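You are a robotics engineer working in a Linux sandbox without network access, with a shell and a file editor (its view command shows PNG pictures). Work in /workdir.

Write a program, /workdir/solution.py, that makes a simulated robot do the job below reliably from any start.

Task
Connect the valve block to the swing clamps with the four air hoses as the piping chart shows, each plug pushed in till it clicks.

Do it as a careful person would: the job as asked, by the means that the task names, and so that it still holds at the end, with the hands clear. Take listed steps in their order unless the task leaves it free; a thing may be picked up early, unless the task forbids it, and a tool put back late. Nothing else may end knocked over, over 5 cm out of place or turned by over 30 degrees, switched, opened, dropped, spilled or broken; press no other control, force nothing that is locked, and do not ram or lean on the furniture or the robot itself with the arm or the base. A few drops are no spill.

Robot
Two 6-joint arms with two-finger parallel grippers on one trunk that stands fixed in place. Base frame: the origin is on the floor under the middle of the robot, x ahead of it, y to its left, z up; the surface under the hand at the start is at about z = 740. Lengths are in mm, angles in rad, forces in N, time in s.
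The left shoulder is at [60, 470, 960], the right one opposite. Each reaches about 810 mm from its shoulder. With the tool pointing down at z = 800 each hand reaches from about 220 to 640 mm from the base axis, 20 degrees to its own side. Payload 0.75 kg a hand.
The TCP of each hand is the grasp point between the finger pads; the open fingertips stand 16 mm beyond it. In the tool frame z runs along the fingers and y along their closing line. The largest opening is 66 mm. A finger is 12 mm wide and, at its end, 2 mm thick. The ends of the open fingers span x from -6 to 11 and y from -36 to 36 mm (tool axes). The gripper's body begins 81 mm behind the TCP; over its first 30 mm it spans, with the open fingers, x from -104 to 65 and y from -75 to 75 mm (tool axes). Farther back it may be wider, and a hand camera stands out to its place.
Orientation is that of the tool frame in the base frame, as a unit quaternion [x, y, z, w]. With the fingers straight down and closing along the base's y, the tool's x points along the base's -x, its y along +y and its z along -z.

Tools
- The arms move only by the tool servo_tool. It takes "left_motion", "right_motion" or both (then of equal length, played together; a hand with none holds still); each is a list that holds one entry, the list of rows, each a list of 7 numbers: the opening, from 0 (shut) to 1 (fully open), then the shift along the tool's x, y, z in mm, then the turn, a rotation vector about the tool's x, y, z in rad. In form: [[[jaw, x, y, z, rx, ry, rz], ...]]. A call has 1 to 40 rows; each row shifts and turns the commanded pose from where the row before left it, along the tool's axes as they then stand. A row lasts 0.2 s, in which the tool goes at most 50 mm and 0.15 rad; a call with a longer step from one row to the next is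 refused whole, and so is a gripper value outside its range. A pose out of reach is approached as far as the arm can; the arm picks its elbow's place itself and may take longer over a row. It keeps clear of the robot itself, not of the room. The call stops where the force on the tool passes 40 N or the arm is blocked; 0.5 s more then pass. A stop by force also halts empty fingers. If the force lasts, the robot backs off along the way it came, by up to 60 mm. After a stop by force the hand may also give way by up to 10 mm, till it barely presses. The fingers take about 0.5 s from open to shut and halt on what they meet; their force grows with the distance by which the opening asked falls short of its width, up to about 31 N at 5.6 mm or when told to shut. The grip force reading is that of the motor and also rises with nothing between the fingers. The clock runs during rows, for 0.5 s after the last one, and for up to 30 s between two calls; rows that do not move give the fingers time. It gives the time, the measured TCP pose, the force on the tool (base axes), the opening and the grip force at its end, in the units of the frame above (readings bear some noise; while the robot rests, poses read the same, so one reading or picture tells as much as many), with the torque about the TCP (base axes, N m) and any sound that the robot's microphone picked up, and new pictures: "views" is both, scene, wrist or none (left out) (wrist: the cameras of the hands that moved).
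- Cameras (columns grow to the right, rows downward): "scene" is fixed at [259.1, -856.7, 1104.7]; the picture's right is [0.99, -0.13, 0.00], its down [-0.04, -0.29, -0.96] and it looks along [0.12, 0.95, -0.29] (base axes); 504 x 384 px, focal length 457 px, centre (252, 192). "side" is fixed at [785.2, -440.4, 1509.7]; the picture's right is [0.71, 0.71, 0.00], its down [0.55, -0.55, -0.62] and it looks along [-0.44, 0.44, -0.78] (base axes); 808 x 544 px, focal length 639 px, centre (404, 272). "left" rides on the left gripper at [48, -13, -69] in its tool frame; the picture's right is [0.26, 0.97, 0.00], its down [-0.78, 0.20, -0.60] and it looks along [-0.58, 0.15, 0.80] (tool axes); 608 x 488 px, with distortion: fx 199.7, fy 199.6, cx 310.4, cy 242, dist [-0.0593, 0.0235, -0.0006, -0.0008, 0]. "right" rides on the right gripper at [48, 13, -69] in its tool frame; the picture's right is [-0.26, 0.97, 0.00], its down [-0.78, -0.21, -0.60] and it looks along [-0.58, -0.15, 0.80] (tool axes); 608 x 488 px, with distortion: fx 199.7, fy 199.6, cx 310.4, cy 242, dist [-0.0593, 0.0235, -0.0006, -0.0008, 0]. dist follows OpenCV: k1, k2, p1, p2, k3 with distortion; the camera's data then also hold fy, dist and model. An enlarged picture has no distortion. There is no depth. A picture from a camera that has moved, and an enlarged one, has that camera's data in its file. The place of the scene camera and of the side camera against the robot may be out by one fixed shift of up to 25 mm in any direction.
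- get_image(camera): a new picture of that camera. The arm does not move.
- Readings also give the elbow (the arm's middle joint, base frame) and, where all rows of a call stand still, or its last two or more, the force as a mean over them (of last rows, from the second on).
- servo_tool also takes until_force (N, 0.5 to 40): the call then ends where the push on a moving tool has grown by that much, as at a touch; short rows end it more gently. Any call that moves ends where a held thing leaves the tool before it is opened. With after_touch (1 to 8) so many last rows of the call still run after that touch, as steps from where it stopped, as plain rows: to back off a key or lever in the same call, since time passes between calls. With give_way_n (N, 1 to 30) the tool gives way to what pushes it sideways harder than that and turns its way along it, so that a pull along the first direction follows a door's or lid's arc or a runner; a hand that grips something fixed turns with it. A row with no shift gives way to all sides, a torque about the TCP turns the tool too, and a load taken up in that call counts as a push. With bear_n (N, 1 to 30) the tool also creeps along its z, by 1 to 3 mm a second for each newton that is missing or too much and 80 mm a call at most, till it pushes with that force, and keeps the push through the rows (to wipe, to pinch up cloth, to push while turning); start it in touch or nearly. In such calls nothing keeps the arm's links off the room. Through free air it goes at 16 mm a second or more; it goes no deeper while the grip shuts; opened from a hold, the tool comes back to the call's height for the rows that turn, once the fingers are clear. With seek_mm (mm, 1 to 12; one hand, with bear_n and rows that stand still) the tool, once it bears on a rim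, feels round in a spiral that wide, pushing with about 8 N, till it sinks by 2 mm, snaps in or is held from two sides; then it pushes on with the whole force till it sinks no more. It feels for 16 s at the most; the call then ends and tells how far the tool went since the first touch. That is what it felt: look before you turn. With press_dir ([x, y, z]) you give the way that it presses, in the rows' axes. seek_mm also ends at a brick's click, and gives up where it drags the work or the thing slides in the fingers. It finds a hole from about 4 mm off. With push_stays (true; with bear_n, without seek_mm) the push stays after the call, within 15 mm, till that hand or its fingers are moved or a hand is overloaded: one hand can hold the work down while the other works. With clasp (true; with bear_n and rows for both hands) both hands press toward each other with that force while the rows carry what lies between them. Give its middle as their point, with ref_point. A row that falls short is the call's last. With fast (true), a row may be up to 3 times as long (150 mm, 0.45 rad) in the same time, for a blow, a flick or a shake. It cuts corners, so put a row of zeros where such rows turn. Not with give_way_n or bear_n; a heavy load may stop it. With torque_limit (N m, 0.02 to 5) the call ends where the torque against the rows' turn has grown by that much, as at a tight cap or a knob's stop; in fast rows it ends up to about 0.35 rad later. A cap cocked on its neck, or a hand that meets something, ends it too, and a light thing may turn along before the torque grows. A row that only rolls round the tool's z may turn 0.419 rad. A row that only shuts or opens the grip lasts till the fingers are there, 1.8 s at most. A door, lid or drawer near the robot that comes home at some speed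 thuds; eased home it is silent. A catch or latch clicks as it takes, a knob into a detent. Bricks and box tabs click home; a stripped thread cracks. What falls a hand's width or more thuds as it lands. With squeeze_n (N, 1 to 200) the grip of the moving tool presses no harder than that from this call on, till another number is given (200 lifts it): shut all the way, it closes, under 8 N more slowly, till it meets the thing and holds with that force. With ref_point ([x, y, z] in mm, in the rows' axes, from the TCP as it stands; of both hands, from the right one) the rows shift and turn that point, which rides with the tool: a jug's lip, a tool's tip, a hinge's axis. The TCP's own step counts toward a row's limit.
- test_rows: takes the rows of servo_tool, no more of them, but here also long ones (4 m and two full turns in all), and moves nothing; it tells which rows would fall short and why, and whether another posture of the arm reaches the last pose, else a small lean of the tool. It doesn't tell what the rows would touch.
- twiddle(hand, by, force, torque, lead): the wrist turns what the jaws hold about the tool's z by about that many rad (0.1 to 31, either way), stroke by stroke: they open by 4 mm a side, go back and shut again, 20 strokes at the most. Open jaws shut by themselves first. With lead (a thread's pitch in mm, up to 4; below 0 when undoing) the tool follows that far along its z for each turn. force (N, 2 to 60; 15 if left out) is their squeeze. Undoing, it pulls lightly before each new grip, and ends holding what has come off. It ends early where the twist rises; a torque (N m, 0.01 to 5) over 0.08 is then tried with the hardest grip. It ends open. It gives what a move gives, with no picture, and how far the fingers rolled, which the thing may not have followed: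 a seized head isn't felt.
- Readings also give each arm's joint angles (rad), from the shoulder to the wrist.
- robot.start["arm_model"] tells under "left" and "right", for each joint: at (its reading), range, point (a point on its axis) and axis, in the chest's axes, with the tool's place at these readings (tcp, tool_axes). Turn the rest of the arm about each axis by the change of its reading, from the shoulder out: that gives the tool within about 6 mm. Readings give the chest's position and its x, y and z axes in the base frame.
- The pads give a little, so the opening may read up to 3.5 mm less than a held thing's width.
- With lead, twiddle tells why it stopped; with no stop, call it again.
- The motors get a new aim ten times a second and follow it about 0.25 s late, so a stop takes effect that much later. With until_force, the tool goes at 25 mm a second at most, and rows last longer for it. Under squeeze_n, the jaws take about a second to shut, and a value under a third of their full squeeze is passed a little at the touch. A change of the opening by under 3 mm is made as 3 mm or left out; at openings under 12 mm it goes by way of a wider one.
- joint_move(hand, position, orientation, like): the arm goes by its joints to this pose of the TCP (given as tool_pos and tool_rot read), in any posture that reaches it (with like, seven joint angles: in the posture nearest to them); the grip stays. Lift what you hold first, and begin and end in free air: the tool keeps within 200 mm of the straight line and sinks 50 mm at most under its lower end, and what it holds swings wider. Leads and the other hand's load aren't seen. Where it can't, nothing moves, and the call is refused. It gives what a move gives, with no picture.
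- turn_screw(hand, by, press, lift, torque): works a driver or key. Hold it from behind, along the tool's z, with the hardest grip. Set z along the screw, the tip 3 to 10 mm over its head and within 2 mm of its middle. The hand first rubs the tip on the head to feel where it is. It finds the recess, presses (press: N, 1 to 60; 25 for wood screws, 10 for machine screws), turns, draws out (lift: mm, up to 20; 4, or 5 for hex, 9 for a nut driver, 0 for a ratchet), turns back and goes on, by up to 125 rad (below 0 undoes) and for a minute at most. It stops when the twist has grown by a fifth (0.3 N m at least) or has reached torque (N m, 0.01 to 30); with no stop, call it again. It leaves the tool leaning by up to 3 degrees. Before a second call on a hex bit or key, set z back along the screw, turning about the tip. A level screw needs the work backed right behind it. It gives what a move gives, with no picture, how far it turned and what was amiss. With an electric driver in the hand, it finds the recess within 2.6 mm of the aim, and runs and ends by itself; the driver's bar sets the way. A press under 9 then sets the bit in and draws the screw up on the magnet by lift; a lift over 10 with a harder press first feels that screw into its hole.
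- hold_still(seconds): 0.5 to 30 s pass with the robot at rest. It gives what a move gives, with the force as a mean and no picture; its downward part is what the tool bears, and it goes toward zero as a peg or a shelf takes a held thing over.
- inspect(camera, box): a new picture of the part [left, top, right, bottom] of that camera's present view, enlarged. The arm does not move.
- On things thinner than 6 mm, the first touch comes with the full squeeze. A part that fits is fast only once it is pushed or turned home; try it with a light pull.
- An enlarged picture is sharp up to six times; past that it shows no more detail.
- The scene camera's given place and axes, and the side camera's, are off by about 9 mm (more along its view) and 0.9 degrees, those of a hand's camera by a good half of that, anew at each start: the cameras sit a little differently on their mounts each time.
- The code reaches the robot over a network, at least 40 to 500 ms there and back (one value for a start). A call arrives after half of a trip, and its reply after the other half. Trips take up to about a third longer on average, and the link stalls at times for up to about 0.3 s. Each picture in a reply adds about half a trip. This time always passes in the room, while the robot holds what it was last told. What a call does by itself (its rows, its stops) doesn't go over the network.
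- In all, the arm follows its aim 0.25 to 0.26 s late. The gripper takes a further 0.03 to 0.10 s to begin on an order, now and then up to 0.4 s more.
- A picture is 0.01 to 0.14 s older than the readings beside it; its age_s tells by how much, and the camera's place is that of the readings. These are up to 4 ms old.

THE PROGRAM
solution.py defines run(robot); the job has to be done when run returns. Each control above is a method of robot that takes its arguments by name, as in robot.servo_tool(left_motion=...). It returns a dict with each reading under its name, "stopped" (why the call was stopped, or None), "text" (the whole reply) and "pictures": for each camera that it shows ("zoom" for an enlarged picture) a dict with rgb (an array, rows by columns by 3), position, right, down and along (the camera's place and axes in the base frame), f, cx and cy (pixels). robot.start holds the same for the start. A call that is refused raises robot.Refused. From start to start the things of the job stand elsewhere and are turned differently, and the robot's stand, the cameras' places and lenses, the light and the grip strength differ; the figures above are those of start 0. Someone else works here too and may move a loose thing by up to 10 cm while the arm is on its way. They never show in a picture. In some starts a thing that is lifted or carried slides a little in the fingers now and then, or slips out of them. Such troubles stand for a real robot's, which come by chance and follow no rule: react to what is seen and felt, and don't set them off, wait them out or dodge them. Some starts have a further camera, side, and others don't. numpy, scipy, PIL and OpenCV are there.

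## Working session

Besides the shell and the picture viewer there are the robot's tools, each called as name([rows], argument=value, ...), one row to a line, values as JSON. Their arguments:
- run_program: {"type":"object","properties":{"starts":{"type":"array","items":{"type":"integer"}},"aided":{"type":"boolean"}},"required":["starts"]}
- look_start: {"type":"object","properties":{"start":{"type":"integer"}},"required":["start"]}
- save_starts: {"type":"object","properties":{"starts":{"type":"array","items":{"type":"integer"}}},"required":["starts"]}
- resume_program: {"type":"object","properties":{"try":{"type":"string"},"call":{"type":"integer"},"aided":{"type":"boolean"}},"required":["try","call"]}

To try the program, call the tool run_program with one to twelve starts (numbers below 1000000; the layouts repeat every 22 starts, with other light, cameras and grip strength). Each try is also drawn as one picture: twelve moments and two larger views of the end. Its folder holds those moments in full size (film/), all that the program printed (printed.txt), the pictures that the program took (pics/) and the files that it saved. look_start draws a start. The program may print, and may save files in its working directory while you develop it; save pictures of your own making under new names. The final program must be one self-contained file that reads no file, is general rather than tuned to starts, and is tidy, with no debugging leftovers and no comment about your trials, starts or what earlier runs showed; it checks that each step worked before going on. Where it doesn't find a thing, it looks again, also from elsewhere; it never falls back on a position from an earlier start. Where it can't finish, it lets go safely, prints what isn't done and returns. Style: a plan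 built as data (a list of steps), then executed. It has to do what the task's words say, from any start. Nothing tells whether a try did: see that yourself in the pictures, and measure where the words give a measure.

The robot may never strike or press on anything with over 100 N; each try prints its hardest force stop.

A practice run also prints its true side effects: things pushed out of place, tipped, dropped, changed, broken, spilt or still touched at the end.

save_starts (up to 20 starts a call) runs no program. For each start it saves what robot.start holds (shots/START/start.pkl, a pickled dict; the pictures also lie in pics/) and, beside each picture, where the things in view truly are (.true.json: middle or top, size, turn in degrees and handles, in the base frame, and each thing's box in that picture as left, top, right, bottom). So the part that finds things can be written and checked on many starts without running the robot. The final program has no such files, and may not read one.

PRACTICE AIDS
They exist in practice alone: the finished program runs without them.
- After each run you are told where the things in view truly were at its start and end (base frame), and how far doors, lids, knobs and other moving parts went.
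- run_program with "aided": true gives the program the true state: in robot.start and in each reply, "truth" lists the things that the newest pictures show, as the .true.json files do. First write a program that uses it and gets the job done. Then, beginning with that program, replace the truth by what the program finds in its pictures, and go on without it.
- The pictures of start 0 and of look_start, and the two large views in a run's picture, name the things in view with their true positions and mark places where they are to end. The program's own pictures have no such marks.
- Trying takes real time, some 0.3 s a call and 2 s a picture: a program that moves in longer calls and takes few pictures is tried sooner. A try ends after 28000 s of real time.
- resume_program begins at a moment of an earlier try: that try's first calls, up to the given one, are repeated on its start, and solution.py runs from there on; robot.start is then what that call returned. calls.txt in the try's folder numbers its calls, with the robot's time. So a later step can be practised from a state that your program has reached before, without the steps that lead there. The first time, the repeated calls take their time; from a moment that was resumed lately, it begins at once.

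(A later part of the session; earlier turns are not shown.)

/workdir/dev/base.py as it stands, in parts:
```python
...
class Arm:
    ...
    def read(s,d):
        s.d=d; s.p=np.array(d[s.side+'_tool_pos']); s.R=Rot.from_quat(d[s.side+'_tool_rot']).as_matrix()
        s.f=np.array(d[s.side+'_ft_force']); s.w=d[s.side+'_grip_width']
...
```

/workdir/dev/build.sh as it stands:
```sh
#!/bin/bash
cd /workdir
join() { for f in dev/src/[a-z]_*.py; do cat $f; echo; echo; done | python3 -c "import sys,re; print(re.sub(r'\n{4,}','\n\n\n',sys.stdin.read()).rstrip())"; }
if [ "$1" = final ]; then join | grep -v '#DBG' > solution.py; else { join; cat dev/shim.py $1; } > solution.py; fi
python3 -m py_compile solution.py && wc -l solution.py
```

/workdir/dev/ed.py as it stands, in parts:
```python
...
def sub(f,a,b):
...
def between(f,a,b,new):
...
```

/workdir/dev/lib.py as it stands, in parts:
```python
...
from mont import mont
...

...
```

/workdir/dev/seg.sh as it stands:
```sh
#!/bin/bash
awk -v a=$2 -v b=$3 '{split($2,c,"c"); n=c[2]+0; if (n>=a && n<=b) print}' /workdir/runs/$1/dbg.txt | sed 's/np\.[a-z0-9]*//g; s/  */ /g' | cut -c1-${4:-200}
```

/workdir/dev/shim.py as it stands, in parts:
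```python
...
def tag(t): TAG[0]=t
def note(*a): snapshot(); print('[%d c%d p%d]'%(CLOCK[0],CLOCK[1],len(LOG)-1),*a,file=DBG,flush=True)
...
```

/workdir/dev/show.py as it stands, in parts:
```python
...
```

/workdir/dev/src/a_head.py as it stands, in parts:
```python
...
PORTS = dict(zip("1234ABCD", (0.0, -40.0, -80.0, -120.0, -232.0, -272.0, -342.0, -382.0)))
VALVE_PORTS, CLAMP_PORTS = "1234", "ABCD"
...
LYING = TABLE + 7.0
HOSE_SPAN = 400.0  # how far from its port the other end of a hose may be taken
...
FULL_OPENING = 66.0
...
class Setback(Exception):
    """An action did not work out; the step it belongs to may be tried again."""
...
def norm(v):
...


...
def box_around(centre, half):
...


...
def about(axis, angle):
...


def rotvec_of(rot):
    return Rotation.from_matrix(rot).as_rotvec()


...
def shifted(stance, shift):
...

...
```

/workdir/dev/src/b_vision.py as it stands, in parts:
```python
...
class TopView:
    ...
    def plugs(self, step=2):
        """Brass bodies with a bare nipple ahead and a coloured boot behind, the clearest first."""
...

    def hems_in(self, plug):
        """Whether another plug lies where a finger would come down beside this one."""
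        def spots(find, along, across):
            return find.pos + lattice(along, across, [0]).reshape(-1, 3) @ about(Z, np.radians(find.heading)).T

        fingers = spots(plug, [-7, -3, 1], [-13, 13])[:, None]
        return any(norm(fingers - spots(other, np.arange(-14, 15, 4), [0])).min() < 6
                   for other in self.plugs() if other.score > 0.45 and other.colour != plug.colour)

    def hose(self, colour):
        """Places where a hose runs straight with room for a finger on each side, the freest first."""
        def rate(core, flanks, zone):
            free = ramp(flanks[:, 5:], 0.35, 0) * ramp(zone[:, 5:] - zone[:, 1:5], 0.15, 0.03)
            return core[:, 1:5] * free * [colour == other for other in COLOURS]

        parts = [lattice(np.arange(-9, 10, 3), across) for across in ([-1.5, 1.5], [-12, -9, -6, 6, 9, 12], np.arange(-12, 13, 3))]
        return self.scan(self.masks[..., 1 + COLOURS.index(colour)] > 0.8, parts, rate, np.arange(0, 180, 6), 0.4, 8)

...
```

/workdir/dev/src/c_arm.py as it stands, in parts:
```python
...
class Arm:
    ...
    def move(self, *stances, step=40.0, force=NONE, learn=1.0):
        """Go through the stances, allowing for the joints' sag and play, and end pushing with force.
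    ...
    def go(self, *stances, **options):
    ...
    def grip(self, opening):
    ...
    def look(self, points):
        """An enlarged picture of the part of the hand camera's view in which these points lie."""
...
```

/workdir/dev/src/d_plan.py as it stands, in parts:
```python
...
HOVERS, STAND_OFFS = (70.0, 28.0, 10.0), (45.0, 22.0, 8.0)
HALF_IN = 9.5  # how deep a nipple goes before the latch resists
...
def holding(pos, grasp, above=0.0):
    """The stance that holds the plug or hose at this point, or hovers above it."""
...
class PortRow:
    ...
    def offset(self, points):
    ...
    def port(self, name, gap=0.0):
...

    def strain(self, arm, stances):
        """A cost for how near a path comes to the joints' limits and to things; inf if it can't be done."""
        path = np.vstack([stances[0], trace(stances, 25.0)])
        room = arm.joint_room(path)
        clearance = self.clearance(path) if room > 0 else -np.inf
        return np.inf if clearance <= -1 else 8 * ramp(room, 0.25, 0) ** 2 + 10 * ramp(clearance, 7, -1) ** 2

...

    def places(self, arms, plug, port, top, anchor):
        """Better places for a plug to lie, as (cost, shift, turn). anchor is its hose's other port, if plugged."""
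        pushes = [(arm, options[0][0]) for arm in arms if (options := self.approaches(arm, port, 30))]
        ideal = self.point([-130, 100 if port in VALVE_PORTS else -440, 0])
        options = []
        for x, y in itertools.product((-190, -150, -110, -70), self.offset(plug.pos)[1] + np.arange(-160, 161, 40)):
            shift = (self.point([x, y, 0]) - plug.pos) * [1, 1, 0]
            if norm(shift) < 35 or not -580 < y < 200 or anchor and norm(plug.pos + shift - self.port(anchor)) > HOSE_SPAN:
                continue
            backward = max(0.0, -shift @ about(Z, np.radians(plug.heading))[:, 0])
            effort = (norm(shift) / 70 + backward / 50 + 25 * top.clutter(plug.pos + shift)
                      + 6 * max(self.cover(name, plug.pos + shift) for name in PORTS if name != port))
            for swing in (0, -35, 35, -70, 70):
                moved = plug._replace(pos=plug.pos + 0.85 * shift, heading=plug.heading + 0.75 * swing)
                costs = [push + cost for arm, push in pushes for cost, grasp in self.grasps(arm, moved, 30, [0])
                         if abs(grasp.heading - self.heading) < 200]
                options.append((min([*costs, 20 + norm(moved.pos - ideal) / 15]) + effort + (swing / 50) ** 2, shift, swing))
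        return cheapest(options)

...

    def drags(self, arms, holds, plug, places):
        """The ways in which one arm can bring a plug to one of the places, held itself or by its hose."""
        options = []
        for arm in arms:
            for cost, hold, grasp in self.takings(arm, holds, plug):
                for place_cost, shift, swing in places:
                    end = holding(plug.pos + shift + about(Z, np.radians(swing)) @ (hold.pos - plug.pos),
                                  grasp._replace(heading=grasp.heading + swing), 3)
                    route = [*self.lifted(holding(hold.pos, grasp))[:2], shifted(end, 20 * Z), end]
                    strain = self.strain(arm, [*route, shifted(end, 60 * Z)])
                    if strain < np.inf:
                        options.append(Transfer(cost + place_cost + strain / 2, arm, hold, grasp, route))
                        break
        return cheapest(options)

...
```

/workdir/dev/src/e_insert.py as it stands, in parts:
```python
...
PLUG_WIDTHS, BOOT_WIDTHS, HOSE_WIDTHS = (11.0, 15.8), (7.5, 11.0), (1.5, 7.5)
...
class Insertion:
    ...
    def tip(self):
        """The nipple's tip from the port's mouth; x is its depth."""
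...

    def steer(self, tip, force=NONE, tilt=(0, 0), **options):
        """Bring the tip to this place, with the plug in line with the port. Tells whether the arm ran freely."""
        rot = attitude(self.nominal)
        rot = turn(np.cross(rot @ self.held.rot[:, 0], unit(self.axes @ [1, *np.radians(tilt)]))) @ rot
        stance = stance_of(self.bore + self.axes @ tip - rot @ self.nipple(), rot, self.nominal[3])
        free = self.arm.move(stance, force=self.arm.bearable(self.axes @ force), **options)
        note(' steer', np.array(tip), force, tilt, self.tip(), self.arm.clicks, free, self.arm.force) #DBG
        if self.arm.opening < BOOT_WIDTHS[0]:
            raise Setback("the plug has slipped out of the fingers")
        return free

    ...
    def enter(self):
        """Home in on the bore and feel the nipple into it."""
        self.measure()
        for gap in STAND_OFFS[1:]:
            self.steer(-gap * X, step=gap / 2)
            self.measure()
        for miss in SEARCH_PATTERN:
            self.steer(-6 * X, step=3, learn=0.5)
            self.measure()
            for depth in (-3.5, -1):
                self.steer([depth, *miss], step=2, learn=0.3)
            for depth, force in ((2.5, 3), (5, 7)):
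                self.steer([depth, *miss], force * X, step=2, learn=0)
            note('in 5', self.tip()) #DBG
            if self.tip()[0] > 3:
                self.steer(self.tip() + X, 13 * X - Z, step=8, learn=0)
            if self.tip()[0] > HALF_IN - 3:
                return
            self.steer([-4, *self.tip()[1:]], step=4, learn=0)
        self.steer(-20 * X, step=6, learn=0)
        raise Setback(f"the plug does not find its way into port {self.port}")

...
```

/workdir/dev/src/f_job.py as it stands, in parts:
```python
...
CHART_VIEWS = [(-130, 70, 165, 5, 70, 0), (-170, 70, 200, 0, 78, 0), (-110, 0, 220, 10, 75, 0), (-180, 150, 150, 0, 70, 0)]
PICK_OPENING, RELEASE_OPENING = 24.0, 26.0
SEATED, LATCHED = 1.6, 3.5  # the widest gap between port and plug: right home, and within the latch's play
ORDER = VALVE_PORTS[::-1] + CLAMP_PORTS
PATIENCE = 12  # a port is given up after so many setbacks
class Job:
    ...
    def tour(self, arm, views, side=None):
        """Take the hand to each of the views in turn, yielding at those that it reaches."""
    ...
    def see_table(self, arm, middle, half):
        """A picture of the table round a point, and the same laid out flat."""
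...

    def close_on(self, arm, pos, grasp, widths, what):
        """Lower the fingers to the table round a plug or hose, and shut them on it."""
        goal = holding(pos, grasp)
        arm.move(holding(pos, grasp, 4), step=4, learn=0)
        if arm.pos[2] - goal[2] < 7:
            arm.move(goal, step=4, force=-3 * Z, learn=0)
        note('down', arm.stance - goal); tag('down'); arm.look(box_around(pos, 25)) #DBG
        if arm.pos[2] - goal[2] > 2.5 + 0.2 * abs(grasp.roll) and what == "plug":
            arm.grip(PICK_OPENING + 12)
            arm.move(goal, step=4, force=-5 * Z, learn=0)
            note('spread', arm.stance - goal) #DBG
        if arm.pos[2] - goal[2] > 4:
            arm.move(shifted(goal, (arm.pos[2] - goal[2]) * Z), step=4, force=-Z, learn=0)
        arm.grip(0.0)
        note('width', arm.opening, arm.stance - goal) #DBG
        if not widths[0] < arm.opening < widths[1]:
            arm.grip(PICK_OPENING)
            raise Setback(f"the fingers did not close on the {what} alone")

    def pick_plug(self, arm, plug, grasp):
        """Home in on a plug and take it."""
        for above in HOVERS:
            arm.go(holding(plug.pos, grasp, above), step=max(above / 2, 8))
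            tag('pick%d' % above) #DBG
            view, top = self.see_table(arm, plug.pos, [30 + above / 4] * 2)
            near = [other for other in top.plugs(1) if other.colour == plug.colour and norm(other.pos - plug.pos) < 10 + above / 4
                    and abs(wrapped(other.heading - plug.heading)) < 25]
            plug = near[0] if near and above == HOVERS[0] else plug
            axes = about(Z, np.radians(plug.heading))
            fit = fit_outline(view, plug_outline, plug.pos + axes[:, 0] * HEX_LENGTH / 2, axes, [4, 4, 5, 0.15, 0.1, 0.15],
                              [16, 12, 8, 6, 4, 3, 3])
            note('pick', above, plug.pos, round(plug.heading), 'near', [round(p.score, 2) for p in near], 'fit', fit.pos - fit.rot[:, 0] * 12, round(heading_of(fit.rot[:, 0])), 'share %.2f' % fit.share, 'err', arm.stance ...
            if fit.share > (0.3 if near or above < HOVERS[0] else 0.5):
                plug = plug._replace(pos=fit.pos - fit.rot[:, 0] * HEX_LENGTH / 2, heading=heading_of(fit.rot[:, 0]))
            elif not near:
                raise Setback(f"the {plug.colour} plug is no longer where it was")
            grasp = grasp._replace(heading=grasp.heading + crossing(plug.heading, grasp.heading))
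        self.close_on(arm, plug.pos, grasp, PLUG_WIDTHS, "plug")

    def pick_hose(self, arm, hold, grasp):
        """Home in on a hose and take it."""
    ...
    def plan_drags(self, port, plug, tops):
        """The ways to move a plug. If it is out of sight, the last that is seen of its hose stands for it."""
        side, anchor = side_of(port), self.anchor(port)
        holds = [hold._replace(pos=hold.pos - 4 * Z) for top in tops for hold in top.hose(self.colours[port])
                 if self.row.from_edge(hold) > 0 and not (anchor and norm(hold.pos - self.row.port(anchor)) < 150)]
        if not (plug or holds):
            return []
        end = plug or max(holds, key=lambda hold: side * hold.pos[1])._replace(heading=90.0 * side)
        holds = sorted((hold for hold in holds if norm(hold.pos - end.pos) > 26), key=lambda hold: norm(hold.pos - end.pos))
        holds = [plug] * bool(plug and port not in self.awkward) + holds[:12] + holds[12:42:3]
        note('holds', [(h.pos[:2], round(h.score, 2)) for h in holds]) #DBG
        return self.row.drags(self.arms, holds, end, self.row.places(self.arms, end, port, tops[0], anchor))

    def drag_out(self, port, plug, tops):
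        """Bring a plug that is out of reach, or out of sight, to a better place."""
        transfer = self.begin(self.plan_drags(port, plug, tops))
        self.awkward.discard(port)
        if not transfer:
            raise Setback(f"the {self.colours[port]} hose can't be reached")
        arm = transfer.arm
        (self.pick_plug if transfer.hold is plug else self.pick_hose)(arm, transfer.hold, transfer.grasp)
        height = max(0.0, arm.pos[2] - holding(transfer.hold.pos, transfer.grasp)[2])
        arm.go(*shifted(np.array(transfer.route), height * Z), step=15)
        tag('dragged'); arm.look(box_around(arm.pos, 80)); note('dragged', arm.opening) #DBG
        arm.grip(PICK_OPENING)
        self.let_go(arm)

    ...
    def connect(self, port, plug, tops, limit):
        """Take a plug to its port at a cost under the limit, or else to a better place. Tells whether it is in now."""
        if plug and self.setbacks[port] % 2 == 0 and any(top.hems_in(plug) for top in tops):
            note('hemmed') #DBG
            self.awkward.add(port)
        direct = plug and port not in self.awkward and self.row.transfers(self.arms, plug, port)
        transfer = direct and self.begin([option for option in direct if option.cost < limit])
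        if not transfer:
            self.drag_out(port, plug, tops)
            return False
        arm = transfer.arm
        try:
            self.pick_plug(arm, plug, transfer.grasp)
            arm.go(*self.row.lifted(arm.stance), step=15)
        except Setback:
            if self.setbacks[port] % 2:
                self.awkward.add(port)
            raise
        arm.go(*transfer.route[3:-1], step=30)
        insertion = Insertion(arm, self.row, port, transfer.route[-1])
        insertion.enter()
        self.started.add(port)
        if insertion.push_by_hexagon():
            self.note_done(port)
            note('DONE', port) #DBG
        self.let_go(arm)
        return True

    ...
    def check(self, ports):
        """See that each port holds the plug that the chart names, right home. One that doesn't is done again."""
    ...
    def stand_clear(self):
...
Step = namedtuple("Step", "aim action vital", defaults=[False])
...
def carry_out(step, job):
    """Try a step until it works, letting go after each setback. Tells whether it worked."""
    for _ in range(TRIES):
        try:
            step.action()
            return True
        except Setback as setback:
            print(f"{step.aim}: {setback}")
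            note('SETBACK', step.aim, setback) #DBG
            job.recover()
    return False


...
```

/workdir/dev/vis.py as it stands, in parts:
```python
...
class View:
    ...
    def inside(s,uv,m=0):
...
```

```bash
cd /workdir; python3 - <<'E'
import re,glob,numpy as np
rows=[]
for f in sorted(glob.glob('runs/0[34]*/dbg.txt')):
    L=open(f).read().splitlines()
    for i,l in enumerate(L):
        m=re.search(r'in 5 \[(.*?)\]',l)
        if m:
            t=np.array(m.group(1).split(),float)
            nxt=L[i+1] if i+1<len(L) else ''
            m2=re.search(r'\[([^\[\]]*?)\] \d+ (True|False)',nxt)
            t2=np.array(m2.group(1).split(),float) if m2 else t
            if t[0]>3 and t2[0]>6.5: rows.append((f[5:16],l.split(']')[0],*t.tolist(),*t2.tolist()))
a=np.array([r[2:] for r in rows]); print(len(a))
lat=np.hypot(a[:,4],a[:,5]); print(np.percentile(lat,[50,90,99,100]))
for k in np.argsort(-lat)[:12]: print(rows[k])
E
cat dev/ed.py; cat dev/t13.py | head -40
```

```text
225
[0.84852814 1.76381969 2.79765315 6.64906008]
('048_start36', '[1047 c656 p152', 12.1, 1.8, 7.2, 12.8, 1.4, 6.5)
('038_start11', '[559 c449 p105', 5.0, 0.3, -3.5, 9.2, 0.1, -3.6)
('038_start14', '[539 c318 p78', 5.2, 1.0, 1.5, 9.1, 1.7, 2.3)
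('048_start49', '[221 c195 p50', 7.8, 1.0, 1.6, 9.4, 1.0, 2.4)
('048_start46', '[562 c449 p107', 5.6, 0.9, 0.6, 9.3, 1.5, 2.0)
('038_start14', '[677 c405 p98', 5.1, 0.0, 0.8, 9.1, -0.2, 2.4)
('048_start46', '[481 c376 p91', 5.3, -0.5, 0.4, 8.7, -0.5, 2.3)
('039_start20', '[702 c433 p98', 5.0, -0.4, 2.5, 8.4, -0.3, 2.3)
('039_start20', '[1038 c646 p149', 5.2, -0.6, 0.8, 9.3, -1.3, 1.9)
('046_start23', '[174 c158 p39', 7.5, 0.8, 1.5, 8.8, 1.2, 1.8)
('039_start18', '[662 c473 p109', 8.4, 0.6, 1.9, 9.8, 0.4, 2.1)
('048_start38', '[482 c366 p87', 4.9, 0.7, 0.8, 9.3, 0.9, 1.9)
A,B,C,D,I,F=['/workdir/dev/src/'+n+'.py' for n in ('a_head','b_vision','c_arm','d_plan','e_insert','f_job')]
def sub(f,a,b):
    s=open(f).read(); assert s.count(a)==1,(f,a,s.count(a)); open(f,'w').write(s.replace(a,b))
def between(f,a,b,new):
    s=open(f).read(); assert s.count(a)==1,(f,a,s.count(a)); i=s.index(a); j=s.index(b,i+1) if b else len(s); open(f,'w').write(s[:i]+new+s[j:])
exec(open('/workdir/dev/lib.py').read())
class R: pass
def restore(run,call):
    S=pickle.load(open('runs/%s/states.pkl'%run,'rb')); r=R(); r.start=S.pop('start'); j=Job(r); s=S[max(c for c in S if c<=call)]
    for a,d in zip(j.arms,s['arms']): vars(a).update(d)
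    j.row=PortRow(np.zeros(3)); vars(j.row).update(s['row']); vars(j).update(s['rest']); return j
if __name__=='__main__':
  ims=[]
  for run,pic,port in (('025_start1',73,'C'),('025_start2',14,'4'),('025_start3',17,'4'),('025_start4',76,'C'),('025_start5',87,'D'),('025_start1',38,'2')):
    e=load(run)[pic]; j=restore(run,e['call']); v=view(e); t=time.time()
    top=TopView(v,np.array([j.row.origin[0]-110,e['hand'][0][1],LYING]),(190,230)); c=j.colours[port]
    plug=[p for p in top.plugs() if p.colour==c][0]; t1=time.time()
    holds=[plug]+sorted((h._replace(pos=h.pos-4*Z) for h in top.hose(c) if 26<norm(h.pos-plug.pos)<150),key=lambda h:norm(h.pos-plug.pos))[:12]; t2=time.time()
    places=j.row.places(j.arms,plug,port,top,j.anchor(port)); t3=time.time()
    D=j.row.drags(j.arms,holds,plug,places); t4=time.time()
    print(run,plug,len(holds),np.diff([t,t1,t2,t3,t4])); print('  places',[(round(a,1),b[:2],c) for a,b,c in places[:3]]); print('  drags',[(round(d.cost,1),d.arm.side,d.hold is plug,d.hold.pos,tuple(d.grasp),d.route[-1]) for d in D[:2]])
    im=np.clip(sample(v.image,v.project(top.points))[...,::-1]*170,0,255).astype(np.uint8).copy(); px=lambda p:tuple((p-top.points[0,0])[1::-1].astype(int).tolist())
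    for h in holds: cv2.circle(im,px(h.pos),2,(255,0,255),-1)
    if D: cv2.arrowedLine(im,px(D[0].hold.pos),px(D[0].route[-1][:3]),(0,0,0),1)
    ims.append(im[::-1,::-1].copy())
  mont(ims,3,'v/a.png')
```

```bash
cd /workdir; cp -r dev/src dev/src_048; python3 - <<'E'
exec(open('dev/ed.py').read())
# 1 entering
sub(I,'''    def steer(self,''','''    def inside(self, depth):
        """Whether the nipple is this deep in the bore, rather than beside the port."""
        return self.tip()[0] > depth and norm(self.tip()[1:]) < 5

    def steer(self,''')
sub(I,'if self.tip()[0] > 3:','if self.inside(3):')
sub(I,'if self.tip()[0] > HALF_IN - 3:','if self.inside(HALF_IN - 3):')
# 2 closing
between(F,'    def close_on(','    def pick_plug(','''    def close_on(self, arm, pos, grasp, widths, what):
        """Lower the fingers to the table round a plug or hose, and shut them on it."""
        goal = holding(pos, grasp)

        def sink(depth, force):
            arm.move(shifted(goal, max(0.0, arm.pos[2] - goal[2] - depth) * Z), step=4, force=-force * Z, learn=0)

        arm.move(holding(pos, grasp, 4), step=4, learn=0)
        sink(6, 3)
        note('down', arm.stance - goal); tag('down'); arm.look(box_around(pos, 25)) #DBG
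        if arm.pos[2] - goal[2] > (2.5 + 0.2 * abs(grasp.roll) if what == "plug" else 5):
            arm.grip(NUDGE_OPENINGS[what])
            sink(6, 4)
            note('spread', arm.stance - goal) #DBG
        if arm.pos[2] - goal[2] > 3:
            sink(0, 1)
        arm.grip(0.0)
        note('width', arm.opening, arm.stance - goal) #DBG
        if not widths[0] < arm.opening < widths[1]:
            arm.grip(PICK_OPENING)
            raise Setback(f"the fingers did not close on the {what} alone")

''')
sub(F,'PICK_OPENING, RELEASE_OPENING = 24.0, 26.0\n','''PICK_OPENING, RELEASE_OPENING = 24.0, 26.0
NUDGE_OPENINGS = {"plug": 36.0, "hose": 13.0}  # for fingers that stand too high: off a neighbour, or in toward the hose
''')
# 3 neighbours
between(B,'    def hems_in(','    def hose(','''    def leeway(self, plug, opening):
        """How far to its left a plug is best taken for a finger to come down between it and its neighbour."""
        shifts = [0.0]
        for other in self.plugs():
            if other.score > 0.45 and other.colour != plug.colour:
                body = other.pos + np.outer(np.arange(-14, 15, 4), facing(other.heading)[:, 0])
                shifts += [-np.sign(y) * np.clip((opening + 1.5 - abs(y)) / 2, 0, 5)
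                           for x, y, _ in (body - plug.pos) @ facing(plug.heading) if -11 < x < 5]
        return max(shifts) + min(shifts)

''')
sub(A,'def rotvec_of(','''def facing(heading):
    """Level axes whose x points along a heading, in degrees."""
    return about(Z, np.radians(heading))


def rotvec_of(''')
import re
for f in (B,D,F):
    s=open(f).read(); s=re.sub(r'about\(Z, np\.radians\(([a-z.]+)\)\)',r'facing(\1)',s); open(f,'w').write(s)
sub(F,'''    def pick_plug(self, arm, plug, grasp):
        """Home in on a plug and take it."""
        for above in HOVERS:
            arm.go(holding(plug.pos, grasp, above), step=max(above / 2, 8))
''','''    def pick_plug(self, arm, plug, grasp, tops):
        """Home in on a plug and take it."""
        aside = max((top.leeway(plug, PICK_OPENING) for top in tops), key=abs) * facing(plug.heading)[:, 1]
        if aside.any(): note('aside', aside) #DBG
        for above in HOVERS:
            arm.go(holding(plug.pos + aside, grasp, above), step=max(above / 2, 8))
''')
sub(F,'self.close_on(arm, plug.pos, grasp, PLUG_WIDTHS, "plug")','self.close_on(arm, plug.pos + aside, grasp, PLUG_WIDTHS, "plug")')
sub(F,'''        (self.pick_plug if transfer.hold is plug else self.pick_hose)(arm, transfer.hold, transfer.grasp)
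''','''        if transfer.hold is plug:
            self.pick_plug(arm, plug, transfer.grasp, tops)
        else:
            self.pick_hose(arm, transfer.hold, transfer.grasp)
''')
between(F,'        if plug and self.setbacks[port] % 2 == 0 and any(','        direct = ','')
sub(F,'''            self.pick_plug(arm, plug, transfer.grasp)
''','''            self.pick_plug(arm, plug, transfer.grasp, tops)
''')
# 4 drags
sub(D,'''    def strain(self''','''    def hoses_between(self, a, b):
        """How many of the hoses that hang from the ports the straight way between two points runs into."""
        path = self.offset(np.linspace(a, b, 20))
        across = path[path[:, 0] > -120, 1]
        return sum(across.min(initial=np.inf) < PORTS[name] < across.max(initial=-np.inf) for name in self.plugged)

    def strain(self''')
sub(D,'''    def places(self, arms, plug, port, top, anchor):
        """Better places for a plug to lie, as (cost, shift, turn). anchor is its hose's other port, if plugged."""''','''    def places(self, arms, plug, port, top):
        """Better places for a plug to lie, as (cost, shift, turn)."""''')
sub(D,''' or not -580 < y < 200 or anchor and norm(plug.pos + shift - self.port(anchor)) > HOSE_SPAN:''',''' or not -580 < y < 200:''')
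sub(D,'''for name in PORTS if name != port))''','''for name in PORTS if name != port)
                      + 8 * self.hoses_between(plug.pos, plug.pos + shift))''')
sub(D,'''    def drags(self, arms, holds, plug, places):
        """The ways in which one arm can bring a plug to one of the places, held itself or by its hose."""
''','''    def drags(self, arms, holds, plug, places, tugs):
        """The ways in which one arm can bring a plug to one of the places, held itself or by its hose.

        tugs(hold, point) tells whether taking a hold to that point would pull on the hose's other end.
        """
''')
sub(D,'''strain = self.strain(arm, [*route, shifted(end, 60 * Z)])''','''strain = np.inf if tugs(hold, end[:3]) else self.strain(arm, [*route, shifted(end, 60 * Z)])''')
sub(F,'''        return self.row.drags(self.arms, holds, end, self.row.places(self.arms, end, port, tops[0], anchor))
''','''
        def tugs(hold, point):
            leash = HOSE_SPAN - 1.3 * norm(hold.pos - plug.pos) if plug else 0.0
            return anchor and norm(point - self.row.port(anchor)) > max(leash, norm(hold.pos - self.row.port(anchor)))

        return self.row.drags(self.arms, holds, end, self.row.places(self.arms, end, port, tops[0]), tugs)
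''')
sub(F,'except Setback as setback:','except (Setback, ValueError, cv2.error) as setback:')
E
grep -n "facing\|radians" dev/src/*.py | cut -c1-170; cat dev/t24.py
```

```text
dev/src/a_head.py:43:JOINT_DOUBT = np.radians([1.0, 1.0, 1.0, 2.5, 2.0, 2.5])
dev/src/a_head.py:80:def facing(heading):
dev/src/a_head.py:82:    return about(Z, np.radians(heading))
dev/src/b_vision.py:83:    facing = unit(corners + np.roll(corners, -1, 0)) @ eye > 7.0
dev/src/b_vision.py:86:        if facing[k] and facing[k - 1]:
dev/src/b_vision.py:88:        elif facing[k] or facing[k - 1]:
dev/src/b_vision.py:90:        if facing[k]:
dev/src/b_vision.py:190:            fits.append(fit_outline(view, plug_outline, pos + slid * rot[:, 0], rot @ about(X, np.radians(roll)),
dev/src/b_vision.py:257:        for axes in facing(headings)[:, :2, :2]:
dev/src/b_vision.py:284:                body = other.pos + np.outer(np.arange(-14, 15, 4), facing(other.heading)[:, 0])
dev/src/b_vision.py:286:                           for x, y, _ in (body - plug.pos) @ facing(plug.heading) if -11 < x < 5]
dev/src/d_plan.py:19:    axes = facing(grasp.heading) @ about(X, np.radians(grasp.roll))
dev/src/d_plan.py:126:            backward = max(0.0, -shift @ facing(plug.heading)[:, 0])
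dev/src/d_plan.py:156:                    end = holding(plug.pos + shift + facing(swing) @ (hold.pos - plug.pos),
dev/src/e_insert.py:35:        rot = turn(np.cross(rot @ self.held.rot[:, 0], unit(self.axes @ [1, *np.radians(tilt)]))) @ rot
dev/src/e_insert.py:113:            self.steer((HALF_IN - 2) * X + above * about(X, np.radians(self.nominal[5])) @ Z, step=8, learn=0.7)
dev/src/f_job.py:218:        aside = max((top.leeway(plug, PICK_OPENING) for top in tops), key=abs) * facing(plug.heading)[:, 1]
dev/src/f_job.py:227:            axes = facing(plug.heading)
exec(open('/workdir/dev/t13.py').read().split("if __name__")[0])
from functools import lru_cache
load=lru_cache(1)(load)
@lru_cache(1)
def states(run): return pickle.load(open('runs/%s/states.pkl'%run,'rb'))
def setup(c):
    S=states(c['run']); e=load(c['run'])[c['i']]; r=R(); r.start=S['start']; j=Job(r); s=S[max(k for k in S if k!='start' and k<=e['call'])]
    for a,d in zip(j.arms,s['arms']): vars(a).update(d)
    j.row=PortRow(np.zeros(3)); vars(j.row).update(s['row']); vars(j).update(s['rest'])
    v=view(e)
    for name in j.row.plugged: v.hide(box_around(j.row.port(name,14),[22,11,11]))
    return j,v,TopView(v,np.array([j.row.origin[0]-110,e['hand'][0][1],LYING]),(190,230))
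cases=pickle.load(open('dev/cases.pkl','rb'))
if __name__=='__main__':
  res=[]
  for n,c in enumerate(cases):
    j,v,top=setup(c); plug=Find(*c['plug'][:4]); port=c['port']
    T=j.row.transfers(j.arms,plug,port); best=T[0].cost if T else np.inf
    D=None
    if best>=9:
        holds=[plug]+sorted((h._replace(pos=h.pos-4*Z) for h in top.hose(plug.colour) if 26<norm(h.pos-plug.pos)<150),key=lambda h:norm(h.pos-plug.pos))[:12]
        places=j.row.places(j.arms,plug,port,top,j.anchor(port)); D=j.row.drags(j.arms,holds,plug,places)
        if not D or D[0].cost>22: print(n,c['run'],c['i'],port,j.row.offset(plug.pos)[:2].round(),round(plug.heading),'direct %.1f'%best,len(holds),D and ('drag %.1f'%D[0].cost,D[0].hold is plug,round(norm(D[0].hold.pos-plug.pos))),''.join(sorted(j.row.plugged)),flush=True)
    res.append((best,D and D[0].cost))
  b=np.array([r[0] for r in res]); print(len(b),(b<9).mean(),(b<14).mean(),(b<99).mean())
```

```bash
cd /workdir; sed -i '83,91s/facing/seen/g' dev/src/b_vision.py; sed -n 80,93p dev/src/b_vision.py; cat > dev/x46.py <<'E'
RESUME=('048_start46',466)
def EXPERIMENT(job):
    V=[(-150,20,70,10,45,0),(-110,70,60,35,40,-15),(-170,-60,80,0,45,0),(-110,30,110,0,30,0),(-70,60,120,30,15,0),(-140,-10,130,20,35,-10),(-60,110,50,60,45,-20),(-190,0,60,10,60,0),(-120,-30,60,10,35,0)]
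    arm=job.arms[1]; arm.grip(FULL_OPENING)
    for v in V:
        for mid in job.tour(arm,[v]):
            tag('x')
            view,top=job.see_table(arm,np.r_[mid[:2]-[50,0],LYING],(70,130))
            note(v,[(p.colour,p.pos[:2],round(p.heading),round(p.score,2)) for p in top.plugs()],[(h.pos[:2],round(h.score,2)) for h in top.hose('green')])
    for k in range(3): carry_out(Step('c',partial(job.connect_one,CLAMP_PORTS)),job)
    job.check(CLAMP_PORTS); job.check(VALVE_PORTS); job.stand_clear()
E
dev/build.sh dev/x46.py
```

```text
def plug_outline(eye):
    """The hexagon's edges that face the eye. The origin is its shoulder; x runs to the nipple."""
    corners = HEX_RADIUS * about(X, np.arange(6) * np.pi / 3) @ Y
    seen = unit(corners + np.roll(corners, -1, 0)) @ eye > 7.0
    back, edges = -HEX_LENGTH * X, []
    for k, (a, b) in enumerate(zip(corners, np.roll(corners, -1, 0))):
        if seen[k] and seen[k - 1]:
            edges.append(straight_edge(a + back, a, 20, weight=0.5))
        elif seen[k] or seen[k - 1]:
            edges.append(straight_edge(a + back, a, 20, a, OFF_BRASS))
        if seen[k]:
            edges += [straight_edge(a, b, 8, X, OFF_BRASS), straight_edge(a + back, b + back, 6, weight=0.7)]
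    return np.vstack(edges)

1517 solution.py
```

resume_program(try="048_start46", call=466)

```text
start 46: the program ran to its end; ended at 732 s after 139 calls; force stops 0; side effects: none; picture: runs/049_start46/film.png
truly, at the start (base frame, mm): red air hose middle [387.0, -65.0, 744.0]; red hose plug middle [402.0, 180.0, 747.0], turned 78.0 degrees; red hose plug middle [367.0, -310.0, 747.0], turned -95.0 degrees; blue air hose middle [307.0, -239.0, 743.0]; blue hose plug middle [266.0, 2.0, 747.0], turned 34.0 degrees; blue hose plug middle [351.0, -481.0, 747.0], turned 59.0 degrees; yellow air hose middle [470.0, -25.0, 743.0]; yellow hose plug middle [468.0, 221.0, 747.0], turned 49.0 degrees; yellow hose plug middle [476.0, -270.0, 747.0], turned 135.0 degrees; green air hose middle [374.0, -224.0, 743.0]; green hose plug middle [314.0, 13.0, 747.0], turned -165.0 degrees; green hose plug middle [436.0, -460.0, 747.0], turned -152.0 degrees
truly, at the end (base frame, mm): red air hose middle [376.0, -109.0, 761.0]; red hose plug middle [485.0, 35.0, 785.0], turned 84.0 degrees; red hose plug middle [485.0, -240.0, 785.0], turned -108.0 degrees; blue air hose middle [373.0, -136.0, 764.0]; blue hose plug middle [485.0, -5.0, 785.0], turned -89.0 degrees; blue hose plug middle [485.0, -200.0, 785.0], turned 85.0 degrees; yellow air hose middle [385.0, -189.0, 760.0]; yellow hose plug middle [485.0, -45.0, 785.0], turned 89.0 degrees; yellow hose plug middle [485.0, -349.0, 785.0], turned 88.0 degrees; green air hose middle [379.0, -167.0, 767.0]; green hose plug middle [485.0, -85.0, 785.0], turned -87.0 degrees; green hose plug middle [485.0, -310.0, 785.0], turned -88.0 degrees; ramp shoe middle [430.0, -760.0, 759.0], turned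 90.0 degrees
```

```bash
cd /workdir; dev/seg.sh 049_start46 0 900 330 | grep -v ' steer' | sed 's/array//g' | head -70; python3 dev/show.py -c4 049_start46 0-19 && echo ok
```

```text
[585 c470 p0] (-150, 20, 70, 10, 45, 0) [] []
[587 c473 p1] (-110, 70, 60, 35, 40, -15) [] [(([ 412.9, -198. ]), 0.75), (([ 404.9, -199. ]), 0.66), (([ 420.9, -197. ]), 0.62), (([ 428.9, -196. ]), 0.43)]
[589 c476 p2] (-170, -60, 80, 0, 45, 0) [('yellow', ([ 477.9, -379. ]), -164, 0.27)] [(([ 475.9, -243. ]), 0.98), (([ 440.9, -240. ]), 0.96), (([ 454.9, -242. ]), 0.96), (([ 463.9, -243. ]), 0.95), (([ 432.9, -239. ]), 0.9), (([ 424.9, -238. ]), 0.53), (([ 389.9, -234. ]), 0.52), (([ 
[591 c479 p3] (-110, 30, 110, 0, 30, 0) [] []
[593 c482 p4] (-70, 60, 120, 30, 15, 0) [] []
[595 c485 p5] (-140, -10, 130, 20, 35, -10) [] [(([ 450.9, -227. ]), 0.74), (([ 441.9, -227. ]), 0.6), (([ 459.9, -227. ]), 0.57)]
[598 c488 p6] (-60, 110, 50, 60, 45, -20) [] [(([ 416.9, -180. ]), 1.0), (([ 406.9, -182. ]), 1.0), (([ 424.9, -179. ]), 0.99), (([ 434.9, -177. ]), 0.98), (([ 398.9, -184. ]), 0.94), (([ 442.9, -176. ]), 0.93), (([ 450.9, -175. ]), 0.88), (([ 458.9, -174. ]), 0.86), (([ 469.9, -173. 
[600 c491 p7] (-120, -30, 60, 10, 35, 0) [] [(([ 456.9, -232. ]), 1.0), (([ 447.9, -232. ]), 0.98), (([ 465.9, -232. ]), 0.93), (([ 439.9, -231. ]), 0.89), (([ 430.9, -231. ]), 0.47)]
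[603 c494 p8] over []
[604 c497 p9] over []
[606 c500 p10] over []
[609 c503 p11] over []
[615 c509 p12] over []
[617 c512 p13] over []
[619 c515 p14] over []
[621 c518 p15] over []
[621 c518 p15] ===== C green
[621 c518 p15] holds [(([ 296.8, -132.8]), 0.6), (([ 298.8, -124.8]), 0.8), (([ 302.8, -116.8]), 0.83), (([ 299.8, -120.6]), 0.59), (([ 315.8, -100.8]), 0.58), (([ 309.8, -106.8]), 0.82), (([ 303.8, -111.6]), 0.54), (([ 307.8, -104.6]), 0.51), (([312.8, -97.6]), 0.49)]
[626 c522 p15] stage right 27.0 Grasp(heading=-120, pitch=20, roll=0) Find(pos=([ 302.8, -116.8, 743. ]), heading=60, colour='green', score=0.8288508) [ 360.9 -57.2 741.5 -190. 20. 0. ]
[631 c526 p16] hose 70.0 [ 302.8 -116.8 743. ] [(([ 307.8, -108.8]), 0.91), (([ 301.8, -120.8]), 0.87), (([ 299.8, -128.8]), 0.63)]
[633 c528 p17] hose 28.0 [ 301.8 -120.8 743. ] [(([ 307.8, -110.8]), 0.9), (([ 302.8, -120.8]), 0.88), (([ 300.8, -128.8]), 0.73)]
[637 c530 p17] down [ 0.8 -1.2 6.4 0.4 0. 0.3]
[639 c533 p18] spread [-1.4 0.6 6.8 0.3 0.3 0. ]
[643 c535 p18] width 3.8 [-0.6 -0.1 6.6 0.3 -0.4 0.1]
[646 c537 p19] dragged 3.8
[659 c544 p20] over [('C', ([ 426.8, -278.7]), -24, 0.96)]
[659 c546 p20] transfer right 0.2 Grasp(heading=-24, pitch=30, roll=0) Find(pos=([ 426.8, -278.7, 747. ]), heading=-24, colour='green', score=0.96052426) [ 478.8 -310.7 780.4 -0.2 30. -10. ]
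[664 c550 p21] pick 70.0 [ 429.3 -275.2 747. ] -20 near [0.99] fit [ 428.5 -275.4 748. ] -24 share 0.77 err [-2.5 -4.3 1.5 -0.3 -0.1 0. ]
[666 c552 p22] pick 28.0 [ 428.5 -275.4 748. ] -24 near [1.0] fit [ 429.3 -275.3 748.7] -24 share 0.83 err [ 0.1 -0.6 1.1 0.1 0.2 -0.4]
[668 c554 p23] pick 10.0 [ 429.3 -275.3 748.7] -24 near [1.0] fit [ 429.5 -274.8 749.8] -24 share 0.86 err [ 0.6 0.2 0.7 0. -0.2 0.1]
[671 c556 p23] down [-0.2 1.2 0.5 0.2 0. 0.3]
[673 c558 p24] width 14.0 [-0.7 1.9 0.5 0.2 0.1 0.2]
[677 c561 p25] held [16.7 -0.6 4.5] pitch 31.1 yaw -0.6 share 0.91 w 14.0 [-42.2 0.7 -1. ]
[677 c561 p25] bore [ 494.1 -309.7 784.9] [2.3 0.3 1.1] share 0.90
[679 c563 p26] held [16.8 -0.6 4.3] pitch 31.1 yaw -0.6 share 0.89 w 14.0 [-23. 1.6 -0.7]
[679 c563 p26] bore [ 493.7 -309.3 785. ] [-0.4 0.4 0.1] share 0.86
[681 c565 p27] held [16.8 -0.5 4.2] pitch 31.0 yaw -0.5 share 0.91 w 14.0 [-8.5 -0.6 0.3]
[681 c565 p27] bore [ 493. -308.9 785.8] [-0.7 0.4 0.7] share 0.84
[682 c567 p28] held [16.7 -0.5 4.6] pitch 31.2 yaw -0.5 share 0.91 w 14.0 [-5.4 0.1 -0.9]
[682 c567 p28] bore [ 493.1 -308.7 786.1] [0.1 0.2 0.4] share 0.87
[689 c571 p28] in 5 [5.6 0.2 0.7]
[691 c573 p28] push (18, 0, -1, 0, 0)
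[692 c574 p28] push (20, 0, -1, 0, 0)
[693 c575 p28] push (20, 0, 4, 0, 0)
[694 c576 p28] push (20, 0, 0, 0, 3)
[696 c577 p28] push (20, 0, 0, 0, -3)
[697 c578 p28] push (20, 0, 6, 0, 0)
[698 c579 p28] push (20, 0, -3, 0, 0)
[699 c580 p28] push (20, 0, 0, 3, 0)
[701 c581 p28] push (20, 0, 0, -3, 0)
[702 c582 p28] push (20, 4, 0, 0, 0)
[703 c583 p28] push (20, -4, 0, 0, 0)
[705 c584 p28] push (21.5, 0, -1, 0, 0)
[706 c585 p28] push (21.5, 0, 4, 0, 0)
[707 c586 p28] !! None snap
[707 c586 p28] push (21.5, 0, 0, 0, 3)
[714 c590 p28] pull 0.2
[714 c591 p29] DONE C
[721 c598 p30] plugged {'A': [0.0], 'B': [0.25], 'C': [0.5], 'D': [0.25]}
[728 c603 p31] plugged {'1': [0.0], '2': [-0.5], '3': [0.0], '4': [0.5]}
[732 c605 p31] cpu 6.919383409 wall 1069.1769051551819
ok
```

View /workdir/v/a.png

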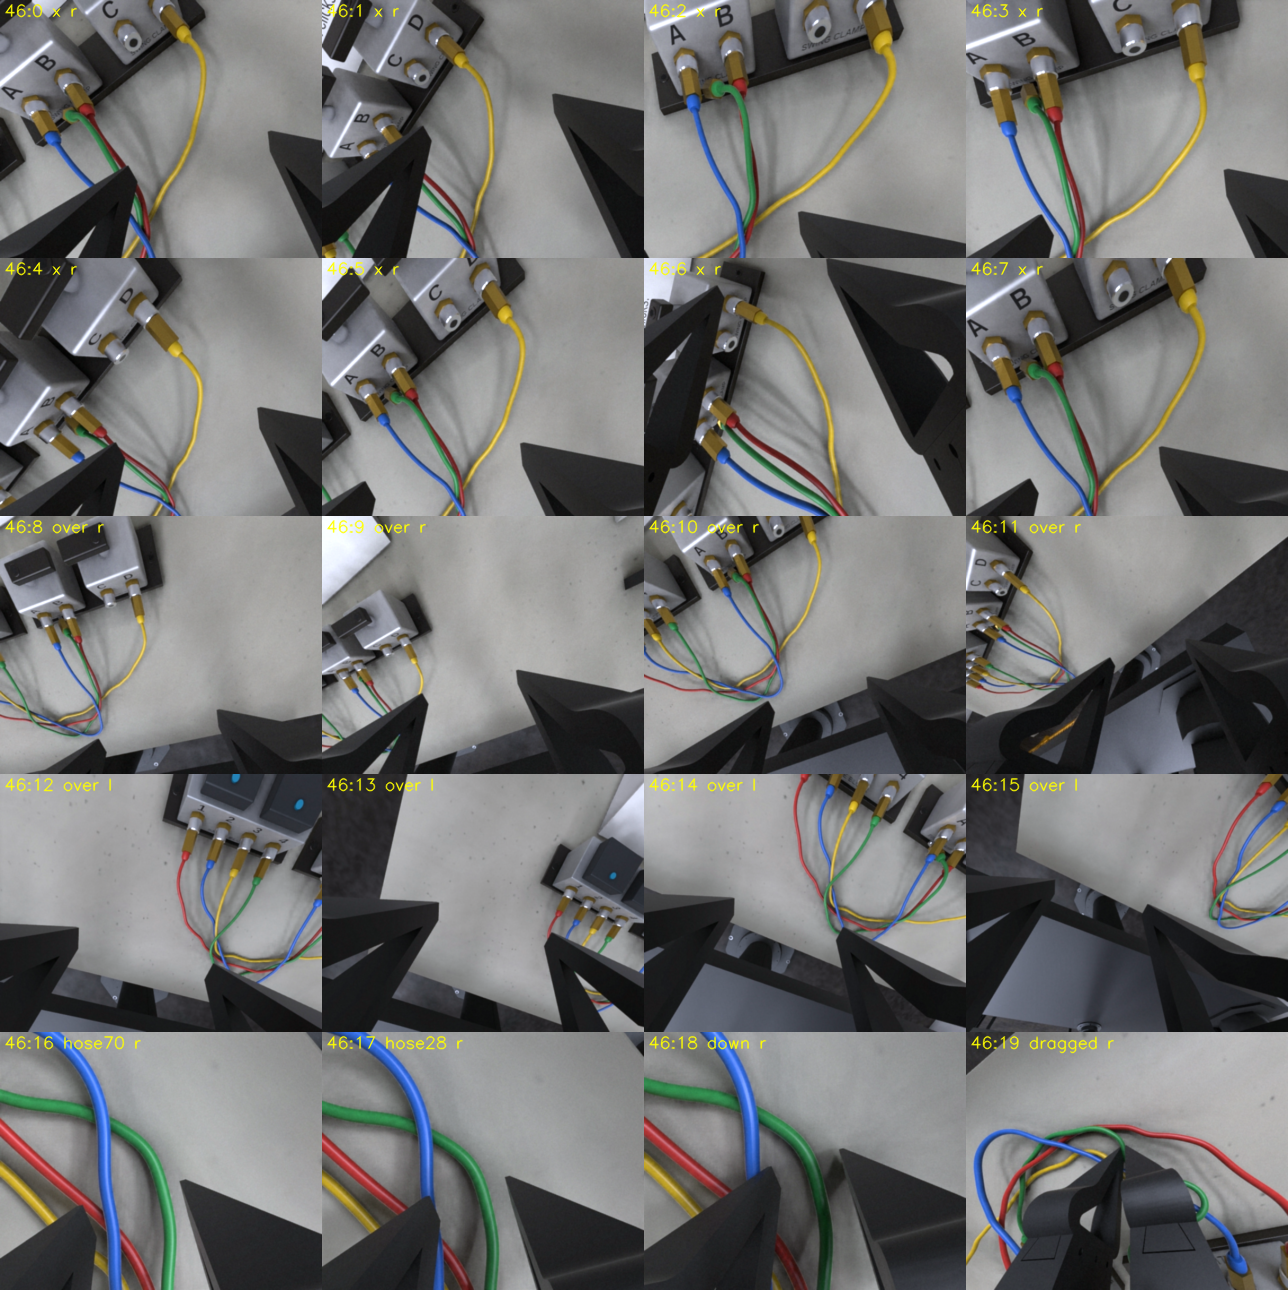

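```bash
cd /workdir; cat > dev/x37.py <<'E'
RESUME=('048_start37',355)
def EXPERIMENT(job):
    for k in range(2): carry_out(Step('c',partial(job.connect_one,CLAMP_PORTS)),job)
    job.check(CLAMP_PORTS); job.stand_clear()
E
dev/build.sh dev/x37.py
```

```text
1510 solution.py
```

resume_program(try="048_start37", call=355)

```text
start 37: the program ran to its end; ended at 595 s after 135 calls; force stops 0; side effects: none; picture: runs/050_start37/film.png
truly, at the start (base frame, mm): red air hose middle [347.0, 0.0, 745.0]; red hose plug middle [384.0, 240.0, 747.0], turned 151.0 degrees; red hose plug middle [332.0, -240.0, 747.0], turned 139.0 degrees; blue air hose middle [232.0, -131.0, 743.0]; blue hose plug middle [219.0, 113.0, 747.0], turned 27.0 degrees; blue hose plug middle [250.0, -377.0, 747.0], turned 52.0 degrees; yellow air hose middle [376.0, -91.0, 745.0]; yellow hose plug middle [341.0, 150.0, 747.0], turned 7.0 degrees; yellow hose plug middle [402.0, -330.0, 747.0], turned 24.0 degrees; green air hose middle [396.0, -74.0, 743.0]; green hose plug middle [436.0, 168.0, 747.0], turned 169.0 degrees; green hose plug middle [358.0, -316.0, 747.0], turned 173.0 degrees; piping chart middle [686.0, 35.0, 873.0], turned -80.0 degrees
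truly, at the end (base frame, mm): red air hose middle [329.0, -16.0, 761.0]; red hose plug middle [435.0, 135.0, 785.0], turned -87.0 degrees; red hose plug middle [435.0, -140.0, 785.0], turned -117.0 degrees; blue air hose middle [323.0, -37.0, 766.0]; blue hose plug middle [435.0, 95.0, 785.0], turned -89.0 degrees; blue hose plug middle [435.0, -100.0, 785.0], turned -89.0 degrees; yellow air hose middle [332.0, -89.0, 763.0]; yellow hose plug middle [435.0, 55.0, 785.0], turned -86.0 degrees; yellow hose plug middle [435.0, -250.0, 785.0], turned 106.0 degrees; green air hose middle [325.0, -83.0, 764.0]; green hose plug middle [435.0, 15.0, 785.0], turned -84.0 degrees; green hose plug middle [435.0, -210.0, 784.0], turned -97.0 degrees; ramp shoe middle [380.0, -660.0, 759.0], turned 90.0 degrees; flat shoe middle [480.0, -660.0, 759.0], turned -86.0 degrees; flat shoe middle [380.0, -750.0, 759.0], turned -96.0 degrees; ramp shoe middle [480.0, -750.0, 759.0], turned -80.0 degrees
c: the plug has slipped out of the fingers
```

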